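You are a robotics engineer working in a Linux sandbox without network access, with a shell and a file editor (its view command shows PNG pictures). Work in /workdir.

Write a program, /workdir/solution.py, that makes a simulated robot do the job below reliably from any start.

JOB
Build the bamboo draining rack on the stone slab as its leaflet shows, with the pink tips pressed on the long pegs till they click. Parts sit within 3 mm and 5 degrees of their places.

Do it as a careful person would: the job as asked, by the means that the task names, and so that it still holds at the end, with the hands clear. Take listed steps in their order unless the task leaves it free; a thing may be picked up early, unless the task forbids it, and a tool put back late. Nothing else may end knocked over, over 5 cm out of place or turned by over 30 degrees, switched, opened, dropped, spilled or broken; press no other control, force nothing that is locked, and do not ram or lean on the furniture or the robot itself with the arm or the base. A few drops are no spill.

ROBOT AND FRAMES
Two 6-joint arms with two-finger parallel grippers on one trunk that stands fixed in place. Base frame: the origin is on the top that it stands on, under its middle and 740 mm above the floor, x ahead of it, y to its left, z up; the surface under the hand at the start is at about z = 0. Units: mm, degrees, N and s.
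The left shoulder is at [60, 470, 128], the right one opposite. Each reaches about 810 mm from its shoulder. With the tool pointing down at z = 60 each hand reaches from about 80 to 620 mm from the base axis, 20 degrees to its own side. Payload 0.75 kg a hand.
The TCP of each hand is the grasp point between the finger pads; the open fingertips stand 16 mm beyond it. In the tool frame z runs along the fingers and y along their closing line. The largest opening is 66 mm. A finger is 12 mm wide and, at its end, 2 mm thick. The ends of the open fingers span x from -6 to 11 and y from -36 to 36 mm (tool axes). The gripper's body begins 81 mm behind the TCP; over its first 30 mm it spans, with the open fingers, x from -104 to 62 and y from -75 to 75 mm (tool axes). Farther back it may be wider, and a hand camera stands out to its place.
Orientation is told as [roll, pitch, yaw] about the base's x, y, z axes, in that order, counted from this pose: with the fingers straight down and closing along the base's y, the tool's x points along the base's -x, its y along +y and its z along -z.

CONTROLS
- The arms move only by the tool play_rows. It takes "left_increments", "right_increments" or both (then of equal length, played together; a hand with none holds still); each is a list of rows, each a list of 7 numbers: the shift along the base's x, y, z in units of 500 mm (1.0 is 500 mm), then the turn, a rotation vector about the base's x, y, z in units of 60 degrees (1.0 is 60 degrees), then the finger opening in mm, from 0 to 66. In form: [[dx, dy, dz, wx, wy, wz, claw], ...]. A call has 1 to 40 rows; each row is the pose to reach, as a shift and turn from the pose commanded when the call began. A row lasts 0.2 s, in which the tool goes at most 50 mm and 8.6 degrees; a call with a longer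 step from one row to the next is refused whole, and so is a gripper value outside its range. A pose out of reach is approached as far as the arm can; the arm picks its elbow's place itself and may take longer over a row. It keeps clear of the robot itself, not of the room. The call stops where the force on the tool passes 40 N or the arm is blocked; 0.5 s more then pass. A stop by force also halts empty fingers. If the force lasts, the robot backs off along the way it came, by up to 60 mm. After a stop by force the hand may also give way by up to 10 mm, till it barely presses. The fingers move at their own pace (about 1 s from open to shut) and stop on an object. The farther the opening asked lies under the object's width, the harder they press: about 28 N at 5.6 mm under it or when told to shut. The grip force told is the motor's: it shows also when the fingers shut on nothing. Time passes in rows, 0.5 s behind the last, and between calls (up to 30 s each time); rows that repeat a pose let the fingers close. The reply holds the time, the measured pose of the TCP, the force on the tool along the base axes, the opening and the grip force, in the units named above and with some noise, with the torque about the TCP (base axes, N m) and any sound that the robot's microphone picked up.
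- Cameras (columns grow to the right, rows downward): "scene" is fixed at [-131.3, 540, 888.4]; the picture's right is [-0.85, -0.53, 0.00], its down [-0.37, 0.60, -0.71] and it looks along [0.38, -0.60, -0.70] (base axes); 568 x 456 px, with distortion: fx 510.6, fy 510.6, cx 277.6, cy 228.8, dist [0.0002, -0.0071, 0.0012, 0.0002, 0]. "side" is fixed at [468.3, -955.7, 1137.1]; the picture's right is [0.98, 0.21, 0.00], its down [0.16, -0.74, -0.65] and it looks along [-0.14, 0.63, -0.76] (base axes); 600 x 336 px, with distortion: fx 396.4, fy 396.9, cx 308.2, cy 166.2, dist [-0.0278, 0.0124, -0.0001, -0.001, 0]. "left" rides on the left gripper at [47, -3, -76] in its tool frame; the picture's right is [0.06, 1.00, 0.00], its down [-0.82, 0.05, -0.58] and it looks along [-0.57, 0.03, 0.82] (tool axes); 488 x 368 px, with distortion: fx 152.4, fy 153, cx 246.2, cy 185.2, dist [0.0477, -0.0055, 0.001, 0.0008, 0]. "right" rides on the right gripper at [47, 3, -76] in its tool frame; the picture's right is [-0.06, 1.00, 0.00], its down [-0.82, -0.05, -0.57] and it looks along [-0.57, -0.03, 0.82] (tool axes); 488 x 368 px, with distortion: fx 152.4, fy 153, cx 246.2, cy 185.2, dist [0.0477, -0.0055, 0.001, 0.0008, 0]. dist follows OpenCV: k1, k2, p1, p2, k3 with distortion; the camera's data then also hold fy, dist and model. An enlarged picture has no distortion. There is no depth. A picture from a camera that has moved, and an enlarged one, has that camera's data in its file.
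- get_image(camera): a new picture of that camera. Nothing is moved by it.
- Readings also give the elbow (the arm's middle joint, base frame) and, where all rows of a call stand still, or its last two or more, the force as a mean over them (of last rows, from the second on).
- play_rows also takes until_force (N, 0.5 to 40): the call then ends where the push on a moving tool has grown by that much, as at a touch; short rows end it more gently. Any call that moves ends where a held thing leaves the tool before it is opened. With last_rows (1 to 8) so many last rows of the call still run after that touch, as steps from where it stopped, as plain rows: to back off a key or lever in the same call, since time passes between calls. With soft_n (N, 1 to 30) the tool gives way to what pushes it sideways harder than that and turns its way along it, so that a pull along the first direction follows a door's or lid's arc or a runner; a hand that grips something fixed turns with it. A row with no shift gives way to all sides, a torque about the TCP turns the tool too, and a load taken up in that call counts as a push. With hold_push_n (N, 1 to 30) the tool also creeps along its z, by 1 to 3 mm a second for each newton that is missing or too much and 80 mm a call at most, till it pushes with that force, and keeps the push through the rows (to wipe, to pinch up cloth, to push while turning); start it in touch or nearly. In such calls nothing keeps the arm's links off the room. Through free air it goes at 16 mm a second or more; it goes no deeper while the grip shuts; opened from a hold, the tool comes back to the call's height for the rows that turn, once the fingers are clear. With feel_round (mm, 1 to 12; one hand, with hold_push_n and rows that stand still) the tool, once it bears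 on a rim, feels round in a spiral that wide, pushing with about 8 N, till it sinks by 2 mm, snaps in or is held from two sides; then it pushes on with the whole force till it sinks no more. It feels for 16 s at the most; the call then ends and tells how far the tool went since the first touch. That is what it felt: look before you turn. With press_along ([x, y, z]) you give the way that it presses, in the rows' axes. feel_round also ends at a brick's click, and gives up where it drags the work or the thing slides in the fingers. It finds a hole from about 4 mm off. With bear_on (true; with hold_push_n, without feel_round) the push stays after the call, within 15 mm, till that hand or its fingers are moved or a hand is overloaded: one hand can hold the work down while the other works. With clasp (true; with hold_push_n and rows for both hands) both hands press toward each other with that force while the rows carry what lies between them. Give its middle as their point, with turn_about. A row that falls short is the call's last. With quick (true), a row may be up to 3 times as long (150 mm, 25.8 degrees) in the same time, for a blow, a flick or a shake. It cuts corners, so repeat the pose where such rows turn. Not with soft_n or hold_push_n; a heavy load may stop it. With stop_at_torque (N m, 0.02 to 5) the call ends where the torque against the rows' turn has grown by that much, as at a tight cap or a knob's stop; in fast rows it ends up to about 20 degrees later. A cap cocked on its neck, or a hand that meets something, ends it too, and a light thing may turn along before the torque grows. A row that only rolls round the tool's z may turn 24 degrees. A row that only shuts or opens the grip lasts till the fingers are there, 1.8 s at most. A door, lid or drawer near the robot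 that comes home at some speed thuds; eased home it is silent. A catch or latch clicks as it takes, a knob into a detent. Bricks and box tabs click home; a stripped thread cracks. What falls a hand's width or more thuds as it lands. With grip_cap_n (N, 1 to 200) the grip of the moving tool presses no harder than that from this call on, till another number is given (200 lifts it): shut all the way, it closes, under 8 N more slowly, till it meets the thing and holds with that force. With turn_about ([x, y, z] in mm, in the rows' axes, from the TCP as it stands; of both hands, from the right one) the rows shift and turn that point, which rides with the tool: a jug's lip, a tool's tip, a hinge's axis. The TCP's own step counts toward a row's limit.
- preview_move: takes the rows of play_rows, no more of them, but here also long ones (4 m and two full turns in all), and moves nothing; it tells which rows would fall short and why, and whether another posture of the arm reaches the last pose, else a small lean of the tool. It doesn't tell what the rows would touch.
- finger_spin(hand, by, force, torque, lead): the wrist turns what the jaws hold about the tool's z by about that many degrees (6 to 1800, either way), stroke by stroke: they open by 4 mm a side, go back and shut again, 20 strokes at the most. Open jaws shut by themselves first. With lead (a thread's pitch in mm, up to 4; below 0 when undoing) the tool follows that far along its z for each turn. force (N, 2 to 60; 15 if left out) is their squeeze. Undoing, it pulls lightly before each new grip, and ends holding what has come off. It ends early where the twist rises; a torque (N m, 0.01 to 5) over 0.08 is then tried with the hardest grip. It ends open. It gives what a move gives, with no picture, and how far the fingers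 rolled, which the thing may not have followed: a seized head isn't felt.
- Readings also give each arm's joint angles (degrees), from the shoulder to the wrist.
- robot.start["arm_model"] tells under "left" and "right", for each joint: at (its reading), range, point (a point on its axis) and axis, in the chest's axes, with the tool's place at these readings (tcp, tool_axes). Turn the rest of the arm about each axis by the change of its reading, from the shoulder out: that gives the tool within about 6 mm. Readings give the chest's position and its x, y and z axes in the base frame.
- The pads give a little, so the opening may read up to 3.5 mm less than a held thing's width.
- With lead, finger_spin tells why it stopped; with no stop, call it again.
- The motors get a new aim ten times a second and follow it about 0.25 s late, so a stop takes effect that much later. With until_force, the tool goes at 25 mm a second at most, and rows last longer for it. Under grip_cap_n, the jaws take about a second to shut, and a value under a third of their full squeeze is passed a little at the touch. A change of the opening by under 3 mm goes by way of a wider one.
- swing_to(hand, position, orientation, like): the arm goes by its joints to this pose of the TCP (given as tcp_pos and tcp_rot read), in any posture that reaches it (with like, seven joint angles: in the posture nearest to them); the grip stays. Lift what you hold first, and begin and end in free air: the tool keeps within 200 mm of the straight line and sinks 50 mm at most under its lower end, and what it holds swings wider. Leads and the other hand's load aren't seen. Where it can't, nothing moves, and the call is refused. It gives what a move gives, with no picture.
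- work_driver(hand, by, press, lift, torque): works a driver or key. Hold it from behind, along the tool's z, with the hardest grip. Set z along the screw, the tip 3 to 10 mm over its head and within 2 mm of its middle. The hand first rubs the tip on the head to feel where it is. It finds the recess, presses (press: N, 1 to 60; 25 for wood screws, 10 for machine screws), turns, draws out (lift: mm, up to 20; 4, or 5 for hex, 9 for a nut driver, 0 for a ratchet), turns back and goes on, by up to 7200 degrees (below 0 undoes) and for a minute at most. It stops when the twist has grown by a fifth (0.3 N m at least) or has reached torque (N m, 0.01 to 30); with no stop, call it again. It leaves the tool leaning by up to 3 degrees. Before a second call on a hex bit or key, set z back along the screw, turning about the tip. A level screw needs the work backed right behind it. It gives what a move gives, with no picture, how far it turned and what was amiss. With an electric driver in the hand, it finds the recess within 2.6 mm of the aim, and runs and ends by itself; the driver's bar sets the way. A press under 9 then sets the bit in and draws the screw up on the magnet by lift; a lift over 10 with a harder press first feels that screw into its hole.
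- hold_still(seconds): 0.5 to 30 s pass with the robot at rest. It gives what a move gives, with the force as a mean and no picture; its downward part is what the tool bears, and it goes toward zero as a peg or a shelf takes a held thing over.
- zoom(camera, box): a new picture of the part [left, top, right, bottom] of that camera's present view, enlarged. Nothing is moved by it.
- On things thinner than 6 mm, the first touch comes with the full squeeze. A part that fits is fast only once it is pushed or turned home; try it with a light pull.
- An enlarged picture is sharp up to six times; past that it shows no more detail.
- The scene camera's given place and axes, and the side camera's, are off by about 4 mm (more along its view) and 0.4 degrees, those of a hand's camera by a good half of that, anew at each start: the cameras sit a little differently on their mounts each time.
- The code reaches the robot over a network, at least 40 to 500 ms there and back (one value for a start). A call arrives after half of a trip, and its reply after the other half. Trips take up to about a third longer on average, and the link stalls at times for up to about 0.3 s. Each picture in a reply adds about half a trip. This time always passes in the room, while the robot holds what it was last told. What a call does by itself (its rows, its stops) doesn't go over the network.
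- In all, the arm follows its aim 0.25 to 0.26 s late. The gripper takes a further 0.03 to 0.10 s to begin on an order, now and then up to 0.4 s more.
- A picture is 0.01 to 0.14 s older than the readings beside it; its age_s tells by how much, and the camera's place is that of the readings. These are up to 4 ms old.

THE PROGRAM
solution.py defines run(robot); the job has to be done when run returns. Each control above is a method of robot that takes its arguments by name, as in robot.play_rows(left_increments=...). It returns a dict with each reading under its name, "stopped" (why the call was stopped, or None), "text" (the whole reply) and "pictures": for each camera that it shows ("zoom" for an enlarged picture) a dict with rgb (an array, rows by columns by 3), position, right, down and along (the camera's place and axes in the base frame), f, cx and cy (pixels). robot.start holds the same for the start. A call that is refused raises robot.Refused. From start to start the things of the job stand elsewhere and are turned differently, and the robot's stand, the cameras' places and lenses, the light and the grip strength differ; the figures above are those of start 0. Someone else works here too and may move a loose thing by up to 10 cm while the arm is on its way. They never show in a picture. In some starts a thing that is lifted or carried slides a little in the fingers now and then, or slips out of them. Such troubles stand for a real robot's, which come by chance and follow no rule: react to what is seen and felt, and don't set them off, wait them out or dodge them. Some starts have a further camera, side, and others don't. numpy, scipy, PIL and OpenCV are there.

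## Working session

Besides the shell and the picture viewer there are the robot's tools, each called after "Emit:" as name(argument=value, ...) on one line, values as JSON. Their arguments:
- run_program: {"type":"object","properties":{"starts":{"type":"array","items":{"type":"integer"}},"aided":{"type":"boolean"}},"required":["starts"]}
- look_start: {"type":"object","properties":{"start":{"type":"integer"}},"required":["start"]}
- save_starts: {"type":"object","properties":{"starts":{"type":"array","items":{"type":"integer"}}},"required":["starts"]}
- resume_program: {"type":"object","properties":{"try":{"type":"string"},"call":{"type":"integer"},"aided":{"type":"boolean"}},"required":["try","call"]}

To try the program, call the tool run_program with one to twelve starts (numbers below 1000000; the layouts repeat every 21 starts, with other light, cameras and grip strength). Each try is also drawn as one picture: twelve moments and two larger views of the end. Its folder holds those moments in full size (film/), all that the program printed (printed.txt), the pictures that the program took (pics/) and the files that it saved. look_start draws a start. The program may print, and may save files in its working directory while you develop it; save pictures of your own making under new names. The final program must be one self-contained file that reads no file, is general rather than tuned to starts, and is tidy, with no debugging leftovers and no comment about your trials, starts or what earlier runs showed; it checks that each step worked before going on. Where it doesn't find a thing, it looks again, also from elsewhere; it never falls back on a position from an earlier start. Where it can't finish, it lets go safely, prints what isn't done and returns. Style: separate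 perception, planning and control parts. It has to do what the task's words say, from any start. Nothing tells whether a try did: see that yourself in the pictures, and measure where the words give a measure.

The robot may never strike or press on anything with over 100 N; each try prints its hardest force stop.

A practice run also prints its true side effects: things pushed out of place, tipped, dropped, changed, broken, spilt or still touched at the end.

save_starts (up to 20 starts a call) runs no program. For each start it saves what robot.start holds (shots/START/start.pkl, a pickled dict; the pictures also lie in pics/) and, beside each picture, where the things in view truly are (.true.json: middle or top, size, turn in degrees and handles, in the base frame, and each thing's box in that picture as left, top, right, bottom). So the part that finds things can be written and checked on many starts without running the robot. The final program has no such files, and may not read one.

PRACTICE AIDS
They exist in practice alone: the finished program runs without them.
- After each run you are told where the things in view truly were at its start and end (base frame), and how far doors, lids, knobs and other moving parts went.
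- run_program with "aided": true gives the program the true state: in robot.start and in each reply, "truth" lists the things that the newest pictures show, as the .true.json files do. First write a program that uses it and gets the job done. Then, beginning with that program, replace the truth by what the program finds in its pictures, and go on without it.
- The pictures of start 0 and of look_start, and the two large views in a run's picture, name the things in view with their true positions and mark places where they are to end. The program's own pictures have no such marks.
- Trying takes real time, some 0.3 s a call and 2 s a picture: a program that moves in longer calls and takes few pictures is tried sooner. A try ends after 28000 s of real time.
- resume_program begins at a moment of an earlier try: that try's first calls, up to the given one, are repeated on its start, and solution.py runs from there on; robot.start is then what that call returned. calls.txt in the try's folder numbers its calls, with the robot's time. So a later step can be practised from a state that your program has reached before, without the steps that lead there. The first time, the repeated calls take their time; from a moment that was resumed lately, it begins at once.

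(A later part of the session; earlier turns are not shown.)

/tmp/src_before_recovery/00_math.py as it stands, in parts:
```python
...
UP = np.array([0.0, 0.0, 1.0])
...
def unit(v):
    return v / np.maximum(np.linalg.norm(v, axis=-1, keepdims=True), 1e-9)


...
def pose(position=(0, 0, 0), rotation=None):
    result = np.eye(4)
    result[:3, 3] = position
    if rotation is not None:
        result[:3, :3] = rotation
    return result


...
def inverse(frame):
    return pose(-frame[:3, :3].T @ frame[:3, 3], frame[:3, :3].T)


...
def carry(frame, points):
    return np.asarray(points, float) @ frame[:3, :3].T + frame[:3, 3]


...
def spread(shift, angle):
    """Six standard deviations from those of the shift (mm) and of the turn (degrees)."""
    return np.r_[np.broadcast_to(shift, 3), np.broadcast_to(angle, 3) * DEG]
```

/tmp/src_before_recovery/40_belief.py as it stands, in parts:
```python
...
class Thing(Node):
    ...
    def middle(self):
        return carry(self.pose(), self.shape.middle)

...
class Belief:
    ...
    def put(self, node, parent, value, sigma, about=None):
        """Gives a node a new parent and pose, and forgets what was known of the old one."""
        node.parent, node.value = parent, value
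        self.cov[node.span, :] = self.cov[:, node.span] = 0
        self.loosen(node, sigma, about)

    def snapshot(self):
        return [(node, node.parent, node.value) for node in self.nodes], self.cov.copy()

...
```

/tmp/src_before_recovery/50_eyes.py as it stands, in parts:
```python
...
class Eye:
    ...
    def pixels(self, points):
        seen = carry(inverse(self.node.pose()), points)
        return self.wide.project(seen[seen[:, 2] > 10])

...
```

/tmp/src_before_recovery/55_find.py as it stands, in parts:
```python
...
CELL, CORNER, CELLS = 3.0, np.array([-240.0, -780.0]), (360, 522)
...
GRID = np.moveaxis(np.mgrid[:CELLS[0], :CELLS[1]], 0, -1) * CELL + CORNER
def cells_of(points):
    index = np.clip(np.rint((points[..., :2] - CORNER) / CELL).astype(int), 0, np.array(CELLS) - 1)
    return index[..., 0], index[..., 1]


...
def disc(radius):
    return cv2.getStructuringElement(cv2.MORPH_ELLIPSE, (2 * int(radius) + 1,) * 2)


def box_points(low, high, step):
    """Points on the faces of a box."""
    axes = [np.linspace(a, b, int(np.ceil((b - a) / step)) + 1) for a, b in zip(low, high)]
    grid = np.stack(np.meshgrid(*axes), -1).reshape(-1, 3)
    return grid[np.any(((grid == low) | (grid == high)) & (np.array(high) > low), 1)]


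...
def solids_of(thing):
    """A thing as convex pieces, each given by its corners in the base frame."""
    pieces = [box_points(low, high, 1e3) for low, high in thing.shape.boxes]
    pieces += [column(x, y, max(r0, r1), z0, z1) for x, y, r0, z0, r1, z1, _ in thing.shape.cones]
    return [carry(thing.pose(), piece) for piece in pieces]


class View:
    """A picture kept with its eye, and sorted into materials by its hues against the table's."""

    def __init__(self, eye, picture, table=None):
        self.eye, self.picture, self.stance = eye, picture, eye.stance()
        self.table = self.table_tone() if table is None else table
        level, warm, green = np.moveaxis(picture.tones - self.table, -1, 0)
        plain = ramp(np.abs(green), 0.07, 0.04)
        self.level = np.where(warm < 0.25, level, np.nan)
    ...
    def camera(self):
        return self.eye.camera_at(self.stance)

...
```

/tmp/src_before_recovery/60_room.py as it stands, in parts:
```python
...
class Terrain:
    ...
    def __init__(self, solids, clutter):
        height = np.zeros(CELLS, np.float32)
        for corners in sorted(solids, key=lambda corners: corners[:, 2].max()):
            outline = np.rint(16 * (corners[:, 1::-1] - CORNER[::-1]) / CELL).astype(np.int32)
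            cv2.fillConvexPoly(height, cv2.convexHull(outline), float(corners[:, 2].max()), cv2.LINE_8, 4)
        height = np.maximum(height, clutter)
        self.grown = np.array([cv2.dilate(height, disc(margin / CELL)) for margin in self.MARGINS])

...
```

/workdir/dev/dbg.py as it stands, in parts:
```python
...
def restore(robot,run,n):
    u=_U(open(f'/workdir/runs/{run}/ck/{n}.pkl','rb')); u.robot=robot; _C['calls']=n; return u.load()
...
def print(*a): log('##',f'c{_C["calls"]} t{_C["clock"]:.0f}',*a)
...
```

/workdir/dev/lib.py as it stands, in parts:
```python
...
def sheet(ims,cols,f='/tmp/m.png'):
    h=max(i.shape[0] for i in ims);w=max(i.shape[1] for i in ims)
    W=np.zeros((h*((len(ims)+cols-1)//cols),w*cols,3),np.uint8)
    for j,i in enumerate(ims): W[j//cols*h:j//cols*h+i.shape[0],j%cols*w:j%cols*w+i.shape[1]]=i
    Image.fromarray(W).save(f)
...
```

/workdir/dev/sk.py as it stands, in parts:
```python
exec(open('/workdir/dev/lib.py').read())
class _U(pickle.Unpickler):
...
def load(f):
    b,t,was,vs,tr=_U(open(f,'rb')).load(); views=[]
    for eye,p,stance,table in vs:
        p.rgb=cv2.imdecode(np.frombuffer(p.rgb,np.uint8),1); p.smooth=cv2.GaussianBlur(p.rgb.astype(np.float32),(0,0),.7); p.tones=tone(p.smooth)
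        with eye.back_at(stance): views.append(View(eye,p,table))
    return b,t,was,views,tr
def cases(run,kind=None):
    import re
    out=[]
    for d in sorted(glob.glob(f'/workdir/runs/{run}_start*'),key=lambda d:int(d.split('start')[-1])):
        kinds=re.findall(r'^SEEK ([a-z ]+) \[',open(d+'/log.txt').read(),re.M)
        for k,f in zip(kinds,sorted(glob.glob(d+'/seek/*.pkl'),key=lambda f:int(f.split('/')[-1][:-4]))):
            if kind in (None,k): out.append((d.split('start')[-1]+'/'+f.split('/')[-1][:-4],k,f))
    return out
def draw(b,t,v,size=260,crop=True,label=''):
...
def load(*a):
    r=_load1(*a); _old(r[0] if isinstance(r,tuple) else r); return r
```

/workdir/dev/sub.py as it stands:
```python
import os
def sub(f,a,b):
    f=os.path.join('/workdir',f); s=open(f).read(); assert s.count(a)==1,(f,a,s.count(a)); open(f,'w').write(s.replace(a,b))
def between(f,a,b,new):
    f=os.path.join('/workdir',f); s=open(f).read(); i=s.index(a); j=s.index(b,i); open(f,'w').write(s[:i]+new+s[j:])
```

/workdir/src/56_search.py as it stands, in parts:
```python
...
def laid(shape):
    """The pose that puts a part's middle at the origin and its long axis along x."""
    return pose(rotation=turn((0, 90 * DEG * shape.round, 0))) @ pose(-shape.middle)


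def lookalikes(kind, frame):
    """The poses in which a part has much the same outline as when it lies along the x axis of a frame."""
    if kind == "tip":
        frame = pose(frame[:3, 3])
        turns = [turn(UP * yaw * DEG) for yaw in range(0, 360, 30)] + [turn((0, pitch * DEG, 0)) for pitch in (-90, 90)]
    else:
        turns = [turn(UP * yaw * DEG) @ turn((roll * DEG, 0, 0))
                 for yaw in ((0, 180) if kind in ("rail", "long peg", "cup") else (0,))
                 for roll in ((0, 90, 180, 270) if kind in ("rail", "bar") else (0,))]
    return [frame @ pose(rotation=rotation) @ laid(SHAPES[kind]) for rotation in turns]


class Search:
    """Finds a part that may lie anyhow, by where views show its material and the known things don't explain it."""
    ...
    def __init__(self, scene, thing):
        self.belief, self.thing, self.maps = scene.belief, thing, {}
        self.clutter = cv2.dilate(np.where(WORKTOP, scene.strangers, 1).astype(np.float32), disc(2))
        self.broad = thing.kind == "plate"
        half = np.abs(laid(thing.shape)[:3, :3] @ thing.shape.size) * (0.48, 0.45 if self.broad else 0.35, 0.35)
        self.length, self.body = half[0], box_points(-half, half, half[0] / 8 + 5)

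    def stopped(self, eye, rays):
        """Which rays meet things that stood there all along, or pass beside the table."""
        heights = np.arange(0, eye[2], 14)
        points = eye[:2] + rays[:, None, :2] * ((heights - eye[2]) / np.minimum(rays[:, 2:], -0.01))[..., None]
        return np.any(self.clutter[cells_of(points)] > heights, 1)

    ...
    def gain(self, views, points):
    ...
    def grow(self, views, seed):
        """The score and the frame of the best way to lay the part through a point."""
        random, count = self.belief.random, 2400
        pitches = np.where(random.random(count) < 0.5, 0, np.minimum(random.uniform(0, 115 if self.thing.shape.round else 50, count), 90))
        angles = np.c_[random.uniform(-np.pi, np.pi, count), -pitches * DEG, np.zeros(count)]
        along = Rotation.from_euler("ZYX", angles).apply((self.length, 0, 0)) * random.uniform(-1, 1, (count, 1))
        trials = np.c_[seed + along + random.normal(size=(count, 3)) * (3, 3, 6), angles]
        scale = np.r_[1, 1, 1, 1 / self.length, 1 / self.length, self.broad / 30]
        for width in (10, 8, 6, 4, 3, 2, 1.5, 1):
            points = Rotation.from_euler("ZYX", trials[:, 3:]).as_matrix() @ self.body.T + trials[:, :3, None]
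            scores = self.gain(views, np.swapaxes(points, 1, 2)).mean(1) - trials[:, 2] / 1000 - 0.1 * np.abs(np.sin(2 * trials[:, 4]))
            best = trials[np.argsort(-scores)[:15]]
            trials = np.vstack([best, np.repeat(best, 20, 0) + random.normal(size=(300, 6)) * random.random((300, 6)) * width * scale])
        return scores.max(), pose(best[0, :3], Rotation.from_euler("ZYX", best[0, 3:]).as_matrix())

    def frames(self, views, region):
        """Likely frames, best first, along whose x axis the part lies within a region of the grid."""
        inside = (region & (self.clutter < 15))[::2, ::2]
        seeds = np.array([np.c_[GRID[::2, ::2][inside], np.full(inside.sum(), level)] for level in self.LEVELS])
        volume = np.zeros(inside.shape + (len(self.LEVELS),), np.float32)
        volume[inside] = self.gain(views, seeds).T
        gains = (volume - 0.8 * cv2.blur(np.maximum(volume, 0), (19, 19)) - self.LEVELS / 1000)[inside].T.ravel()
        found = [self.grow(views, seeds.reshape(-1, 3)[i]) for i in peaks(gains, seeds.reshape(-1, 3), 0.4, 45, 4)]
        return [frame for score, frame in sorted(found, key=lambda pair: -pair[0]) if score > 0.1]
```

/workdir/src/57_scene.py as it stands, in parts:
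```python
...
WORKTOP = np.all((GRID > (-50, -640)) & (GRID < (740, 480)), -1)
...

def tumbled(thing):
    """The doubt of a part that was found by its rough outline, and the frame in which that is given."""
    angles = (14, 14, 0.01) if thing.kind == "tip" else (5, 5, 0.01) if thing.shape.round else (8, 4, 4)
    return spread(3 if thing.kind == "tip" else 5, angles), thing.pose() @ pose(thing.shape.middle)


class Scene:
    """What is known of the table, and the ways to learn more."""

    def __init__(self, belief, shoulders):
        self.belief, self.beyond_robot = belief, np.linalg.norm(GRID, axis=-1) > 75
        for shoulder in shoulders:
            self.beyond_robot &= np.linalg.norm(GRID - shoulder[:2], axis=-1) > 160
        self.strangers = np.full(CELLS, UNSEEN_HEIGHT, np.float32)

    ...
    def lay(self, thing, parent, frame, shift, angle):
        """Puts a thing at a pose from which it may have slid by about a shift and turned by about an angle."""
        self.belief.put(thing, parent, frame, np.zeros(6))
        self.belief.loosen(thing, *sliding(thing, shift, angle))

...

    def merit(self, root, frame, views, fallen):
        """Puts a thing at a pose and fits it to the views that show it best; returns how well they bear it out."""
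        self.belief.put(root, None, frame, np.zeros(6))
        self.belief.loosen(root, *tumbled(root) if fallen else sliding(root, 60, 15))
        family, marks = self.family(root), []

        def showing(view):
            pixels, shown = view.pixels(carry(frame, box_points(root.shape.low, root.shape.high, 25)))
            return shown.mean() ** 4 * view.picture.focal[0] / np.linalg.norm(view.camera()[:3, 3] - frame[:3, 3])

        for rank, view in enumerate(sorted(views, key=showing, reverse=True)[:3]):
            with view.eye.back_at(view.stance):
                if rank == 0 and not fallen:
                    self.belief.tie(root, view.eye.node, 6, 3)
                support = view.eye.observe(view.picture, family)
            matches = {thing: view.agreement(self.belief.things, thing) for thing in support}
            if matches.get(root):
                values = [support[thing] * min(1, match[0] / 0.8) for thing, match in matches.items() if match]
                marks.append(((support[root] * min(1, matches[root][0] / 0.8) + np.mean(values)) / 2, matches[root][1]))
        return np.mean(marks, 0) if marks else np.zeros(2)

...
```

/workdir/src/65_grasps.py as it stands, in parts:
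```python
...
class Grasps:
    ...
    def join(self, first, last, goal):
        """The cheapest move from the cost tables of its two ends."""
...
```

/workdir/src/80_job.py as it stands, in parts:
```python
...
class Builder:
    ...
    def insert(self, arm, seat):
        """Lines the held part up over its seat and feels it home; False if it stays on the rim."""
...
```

View /tmp/m.png

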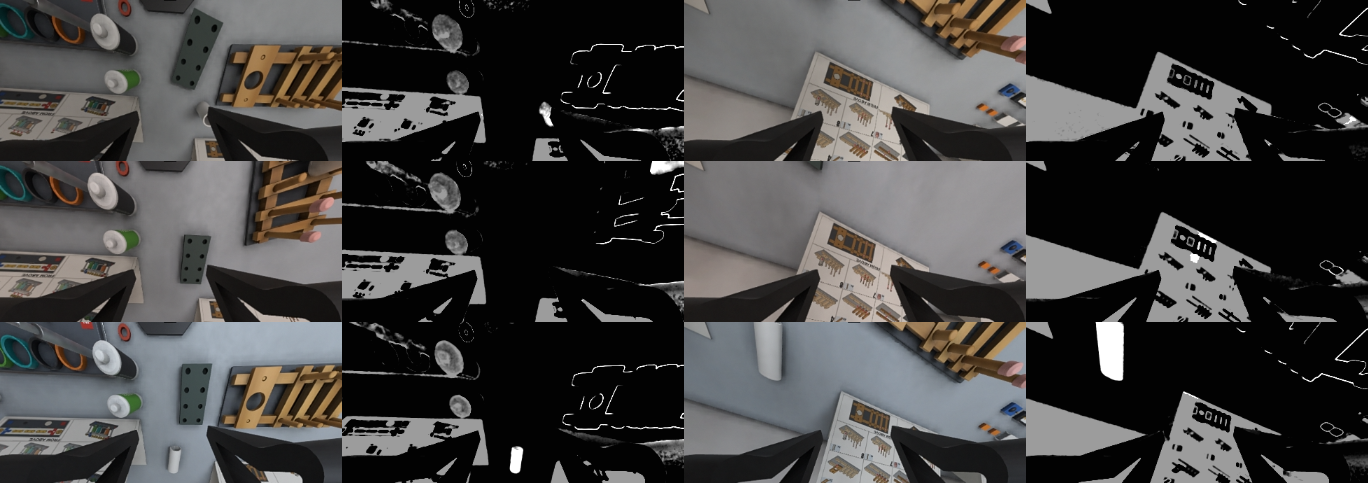

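```bash
cd /workdir; python3 - <<'EOF'
import sys; sys.path.insert(0,'/workdir/dev')
from sub import *
sub('src/56_search.py','''            scores = self.gain(views, np.swapaxes(points, 1, 2)).mean(1) - trials[:, 2] / 1000 - 0.1 * np.abs(np.sin(2 * trials[:, 4]))
''','''            scores = (self.gain(views, np.swapaxes(points, 1, 2)).mean(1) - trials[:, 2] / 1000
                      - 0.1 * np.abs(np.sin(2 * trials[:, 4])) + np.minimum(points[:, 2].min(1), 0) / 10)
''')
EOF
cat > /tmp/s4.py <<'EOF'
exec(open('/workdir/dev/sk.py').read())
ims=[]
for name,k,f in [c for kind in sys.argv[1:] for c in cases('030',kind.replace('_',' '))]:
    b,t,was,views,tr=load(f)
    if not views: continue
    if len(views)>13: views=views[:13]
    fr=Search(b.scene,t).frames(views,WORKTOP&(np.linalg.norm(GRID-was[:2,3],axis=-1)<260))[0]; out=[]; B=b.belief
    for p in range(3):
        before=B.snapshot(); res=[]
        for x in lookalikes(k,fr):
            m=b.scene.merit(t,x,views,True); res.append((m[0]+.5*m[1],m,B.snapshot(),t.pose()@inverse(laid(t.shape)))); B.restore(before)
        i=int(np.argmax([r[0] for r in res])); fr=res[i][3]; out.append(' '.join(f'{r[1][0]:.2f}/{r[1][1]:.2f}' for r in res[:4])+f' >{i}')
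    B.restore(res[i][2]); print(name,k,' | '.join(out),t.middle().round(),flush=True)
    def showing(v):
        px,sh=v.pixels(carry(t.pose(),box_points(t.shape.low,t.shape.high,25))); return sh.mean()**4*v.picture.focal[0]/np.linalg.norm(v.camera()[:3,3]-t.middle())
    ims+=[draw(b,t,v,230,label=name) for v in sorted(views,key=showing,reverse=True)[:2]]
sheet(ims,6)
EOF
python3 /tmp/s4.py long_peg cup
```

```text
0/342 long peg 0.80/0.64 0.87/0.72 >1 | 0.88/0.71 0.78/0.64 >0 | 0.89/0.71 0.78/0.64 >0 [ 379. -157.   33.]
1/433 long peg 0.78/0.78 0.84/0.79 >1 | 0.61/0.75 0.56/0.61 >0 | 0.80/0.61 0.79/0.64 >1 [ 308. -361.   21.]
2/375 long peg 0.78/0.58 0.79/0.72 >1 | 0.74/0.71 0.84/0.68 >1 | 0.85/0.71 0.71/0.75 >0 [315. -90.  46.]
5/386 long peg 0.54/0.64 0.85/0.61 >1 | 0.85/0.63 0.76/0.59 >0 | 0.85/0.62 0.66/0.59 >0 [ 292. -302.   14.]
6/478 long peg 0.77/0.84 0.93/0.82 >1 | 0.73/0.80 0.72/0.84 >1 | 0.83/0.85 0.74/0.79 >0 [ 201. -175.   16.]
7/408 long peg 0.39/0.32 0.01/-0.09 >0 | 0.48/-0.05 0.51/0.56 >1 | 0.41/0.60 0.41/-0.03 >0 [ 347. -107.   41.]
7/440 long peg 0.61/0.56 0.70/0.10 >0 | 0.51/0.77 0.62/0.45 >0 | 0.94/0.48 0.58/0.23 >0 [ 346. -189.   56.]
0/771 cup 0.85/0.71 0.80/-0.37 >0 | 0.83/0.72 0.84/-0.38 >0 | 0.83/0.69 0.84/-0.37 >0 [ 387. -340.   51.]
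3/709 cup 0.71/0.62 0.62/-0.14 >0 | 0.73/0.62 0.63/-0.14 >0 | 0.73/0.61 0.61/-0.14 >0 [ 159. -161.   95.]
5/839 cup 0.37/0.82 1.00/0.81 >1 | 1.00/0.76 0.40/0.82 >0 | 1.00/0.78 0.49/0.81 >0 [ 512. -438.   18.]
```

View /tmp/m.png

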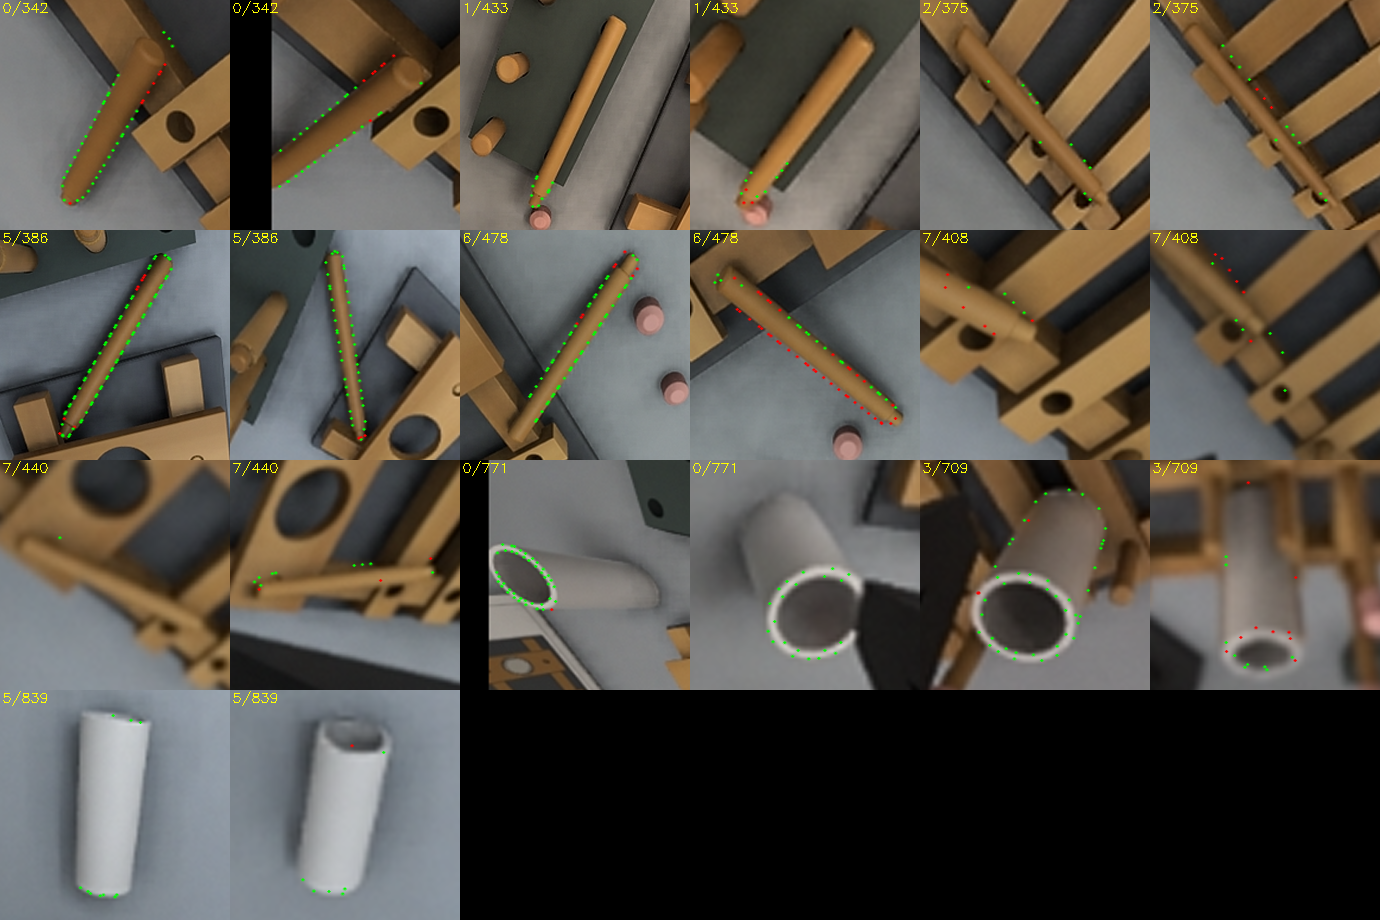

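```bash
cd /workdir; cat > /tmp/e6.py <<'EOF'
import sys; sys.path.insert(0,'/workdir/dev')
from sub import *
sub('src/55_find.py','''class View:''','''def height_map(solids):
    heights = np.zeros(CELLS, np.float32)
    for corners in sorted(solids, key=lambda corners: corners[:, 2].max()):
        outline = np.rint(16 * (corners[:, 1::-1] - CORNER[::-1]) / CELL).astype(np.int32)
        cv2.fillConvexPoly(heights, cv2.convexHull(outline), float(corners[:, 2].max()), cv2.LINE_8, 4)
    return heights


class View:''')
between('src/60_room.py','        height = np.zeros(CELLS','        self.grown','''        height = np.maximum(height_map(solids), clutter)
''')
f='src/56_search.py'
sub(f,'''def lookalikes(''','''def squared(shape, frame, direction):
    """A part's pose, turned about its middle till its nearest face or its round side looks in a direction."""
    local = direction @ frame[:3, :3]
    nearest = np.abs(local) == np.abs(local).max()
    normal = unit(local * ((1, 1, 0) if shape.round and not nearest[2] else nearest))
    swing = Rotation.align_vectors(direction, frame[:3, :3] @ normal)[0].as_matrix()
    return pose(carry(frame, shape.middle), swing @ frame[:3, :3]) @ pose(-shape.middle)


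def rested(shape, frame):
    """The pose in which a part rests on the table, if the given one is much like it; else None."""
    rest = squared(shape, frame, UP)
    rest[2, 3] += shape.size[np.argmax(np.abs(rest[2, :3]))] / 2 - carry(rest, shape.middle)[2]
    corners = box_points(shape.low, shape.high, 1e3)
    return rest if np.abs(carry(rest, corners) - carry(frame, corners))[:, 2].max() < 7 else None


def lookalikes(''')
between(f,'        self.broad =','    def stopped','''        solids = [solid for other in self.belief.things if other is not thing for solid in solids_of(other)]
        self.ground = cv2.erode(height_map(solids), disc(1))
        half = np.abs(laid(thing.shape)[:3, :3] @ thing.shape.size) / 2 - 1
        self.length, self.body = half[0], box_points(-half, half, (half[0] / 8 + 3, min(half[1], 15), half[2]))
        if thing.shape.round:
            self.body[:, 1:] *= half[1] / np.maximum(np.linalg.norm(self.body[:, 1:], axis=1, keepdims=True), half[1])

''')
sub('src/55_find.py','''int(np.ceil((b - a) / step)) + 1) for a, b in zip(low, high)]''','''int(np.ceil((b - a) / gap)) + 1) for a, b, gap in zip(low, high, np.broadcast_to(step, 3))]''')
between(f,'        scale = np.r_','        return scores.max()','''        scale = np.r_[1, 1, 1, 1 / self.length, 1 / self.length, 0 if self.thing.shape.round else 1 / 30]
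        for width in (10, 8, 6, 4, 3, 3, 2, 2, 1.5, 1, 0.7):
            points = np.swapaxes(Rotation.from_euler("ZYX", trials[:, 3:]).as_matrix() @ self.body.T + trials[:, :3, None], 1, 2)
            gaps = np.min(points[..., 2] - self.ground[cells_of(points)], 1)
            scores = (self.gain(views, points).mean(1) - np.minimum(np.abs(gaps - 1), 8 - gaps.clip(None, 0) / 4) / 15
                      - 0.1 * np.abs(np.sin(2 * trials[:, 4:])).sum(1))
            best = trials[np.argsort(-scores)[:15]]
            trials = np.vstack([best, np.repeat(best, 20, 0) + random.normal(size=(300, 6)) * random.random((300, 6)) ** 2 * 1.5 * width * scale])
''')
sub(f,'if score > 0.1]','if score > 0]')
f='src/57_scene.py'
between(f,'def tumbled(','class Scene','')
between(f,'    def merit(','        family, marks','''    def suppose(self, thing, frame):
        """Puts a part that fell at a pose that was found by its rough outline."""
        rest, angle = rested(thing.shape, frame), 14 if thing.kind == "tip" else 3
        if rest is not None:
            return self.lay(thing, None, rest, 3, angle)
        sigma = spread(2, (angle, angle, 0.01) if thing.shape.round else (6, 2, 2))
        return self.belief.put(thing, None, frame, sigma, frame @ pose(thing.shape.middle))

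    def merit(self, root, frame, views, fallen):
        """Puts a thing at a pose and fits it to the views that show it best; returns how well they bear it out."""
        if fallen:
            self.suppose(root, frame)
        else:
            self.lay(root, None, frame, 60, 15)
''')
EOF
python3 /tmp/e6.py; sed -i 's/for p in range(3)/for p in range(2)/; s/print(name,k,/print(name,k,fr0,[x[0] for x in tr if x[2]>20],/; s/; out=\[\]; B=b.belief/; out=[]; B=b.belief; fr0=fr[:3,3].round()/' /tmp/s4.py; python3 /tmp/s4.py long_peg short_peg cup
```

```text
0/342 long peg [ 378. -157.   33.] [[384.0, -154.0, 30.0]] 0.74/0.64 0.92/0.71 >1 | 0.92/0.70 0.76/0.64 >0 [ 379. -157.   33.]
1/433 long peg [ 305. -362.   38.] [[310.0, -363.0, 32.0]] 0.72/0.81 0.82/0.76 >1 | 0.85/0.80 0.72/0.83 >0 [ 305. -361.   31.]
2/375 long peg [268. -88.  53.] [[316.0, -91.0, 50.0]] 0.39/-0.27 0.27/-0.18 >0 | 0.47/-0.17 0.42/-0.12 >0 [267. -93.  56.]
5/386 long peg [ 292. -303.   20.] [[292.0, -302.0, 18.0]] 0.87/0.58 0.81/0.55 >0 | 0.79/0.60 0.87/0.57 >1 [ 292. -302.   15.]
6/478 long peg [ 206. -177.   30.] [[195.0, -180.0, 26.0]] 0.63/0.82 0.93/0.83 >1 | 0.93/0.83 0.89/0.85 >0 [ 201. -178.   23.]
7/408 long peg [ 351. -118.   50.] [[344.0, -186.0, 56.0]] 0.50/0.01 0.35/0.18 >0 | 0.42/0.16 0.41/0.16 >0 [ 349. -117.   50.]
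7/440 long peg [ 350. -190.   56.] [[344.0, -186.0, 56.0]] 0.40/0.71 0.80/0.82 >1 | 0.85/0.84 0.25/0.70 >0 [ 351. -189.   57.]
4/778 short peg [ 187. -151.    5.] [[186.0, -150.0, 6.0]] 0.94/0.77 >0 | 0.95/0.77 >0 [ 186. -151.    6.]
7/688 short peg [ 461. -283.    7.] [[455.0, -282.0, 6.0]] 0.78/0.51 >0 | 0.83/0.53 >0 [ 463. -282.    6.]
17/668 short peg [ 230. -157.   54.] [] 0.93/0.59 >0 | 0.93/0.59 >0 [ 229. -157.   54.]
0/771 cup [ 385. -338.   56.] [] 0.80/0.70 0.66/-0.37 >0 | 0.80/0.70 0.66/-0.37 >0 [ 386. -341.   53.]
3/709 cup [ 160. -161.   96.] [] 0.73/0.63 0.69/-0.15 >0 | 0.73/0.62 0.69/-0.15 >0 [ 159. -161.   95.]
5/839 cup [ 515. -440.   22.] [] 1.00/0.70 0.40/0.80 >0 | 1.00/0.72 0.40/0.81 >0 [ 510. -440.   22.]
```

View /tmp/m.png

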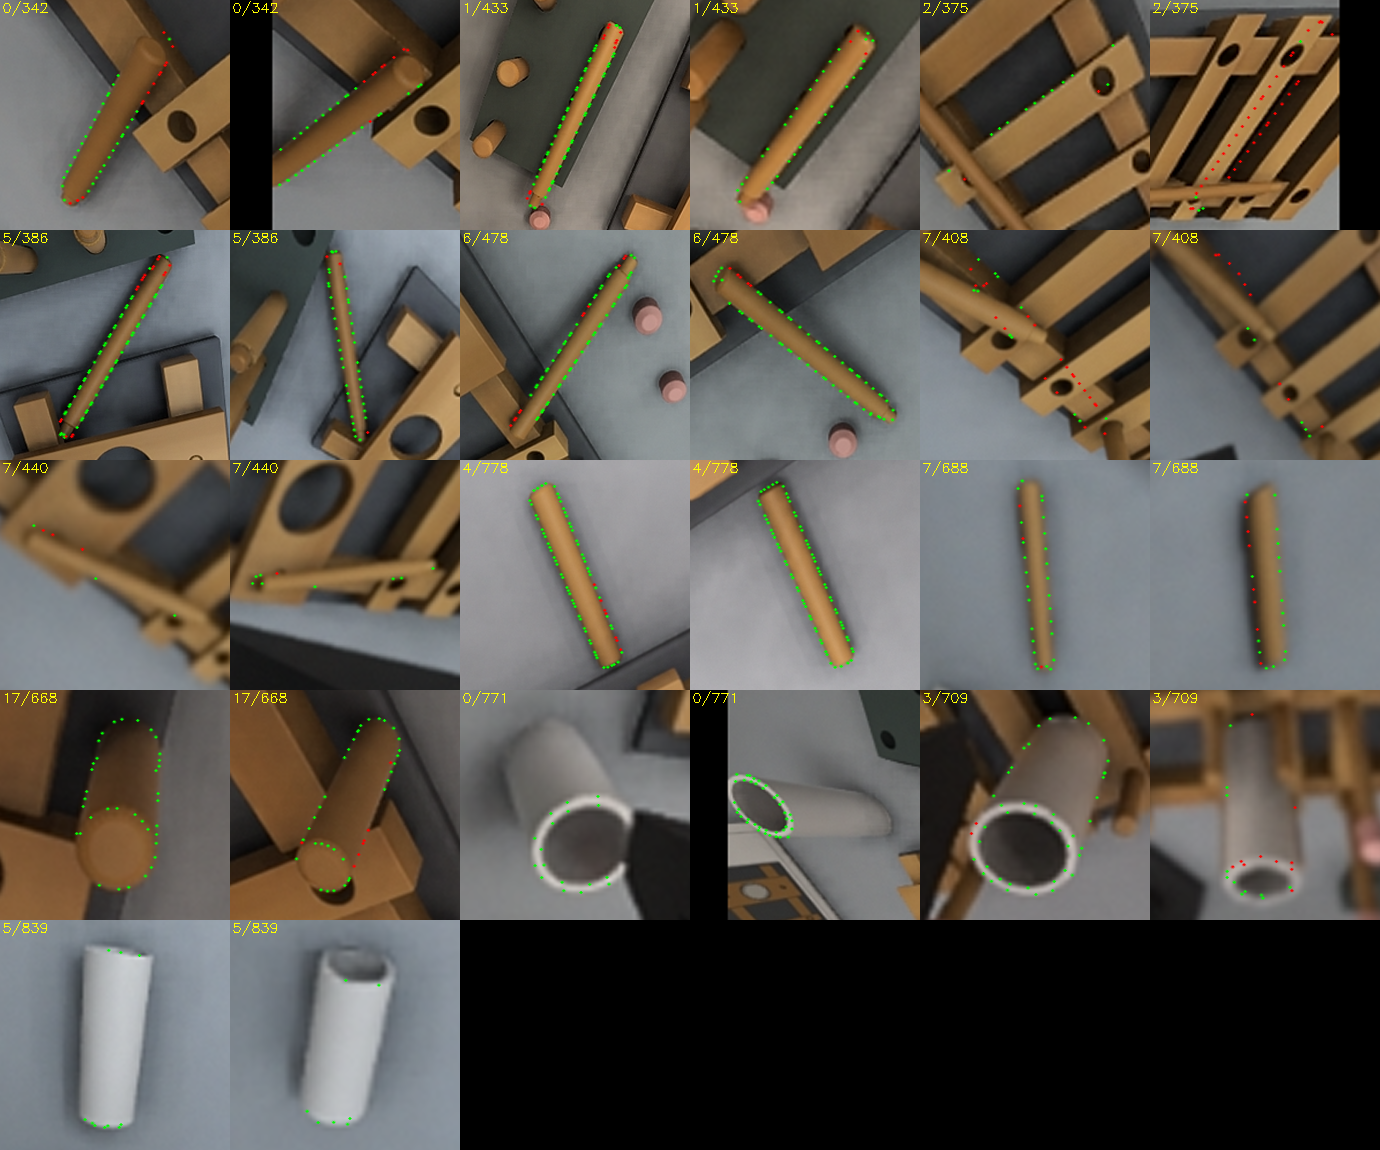

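```bash
cd /workdir && wc -l src/* && ls runs | tail -5
```

```text
    89 src/00_math.py
   239 src/10_shapes.py
   169 src/20_edges.py
    72 src/30_chain.py
   258 src/40_belief.py
   159 src/50_eyes.py
   264 src/55_find.py
   108 src/56_search.py
   153 src/57_scene.py
    42 src/58_seats.py
    91 src/60_room.py
   278 src/65_grasps.py
   175 src/70_arm.py
   443 src/80_job.py
  2540 total
030_start4
030_start5
030_start6
030_start7
030_start8
```

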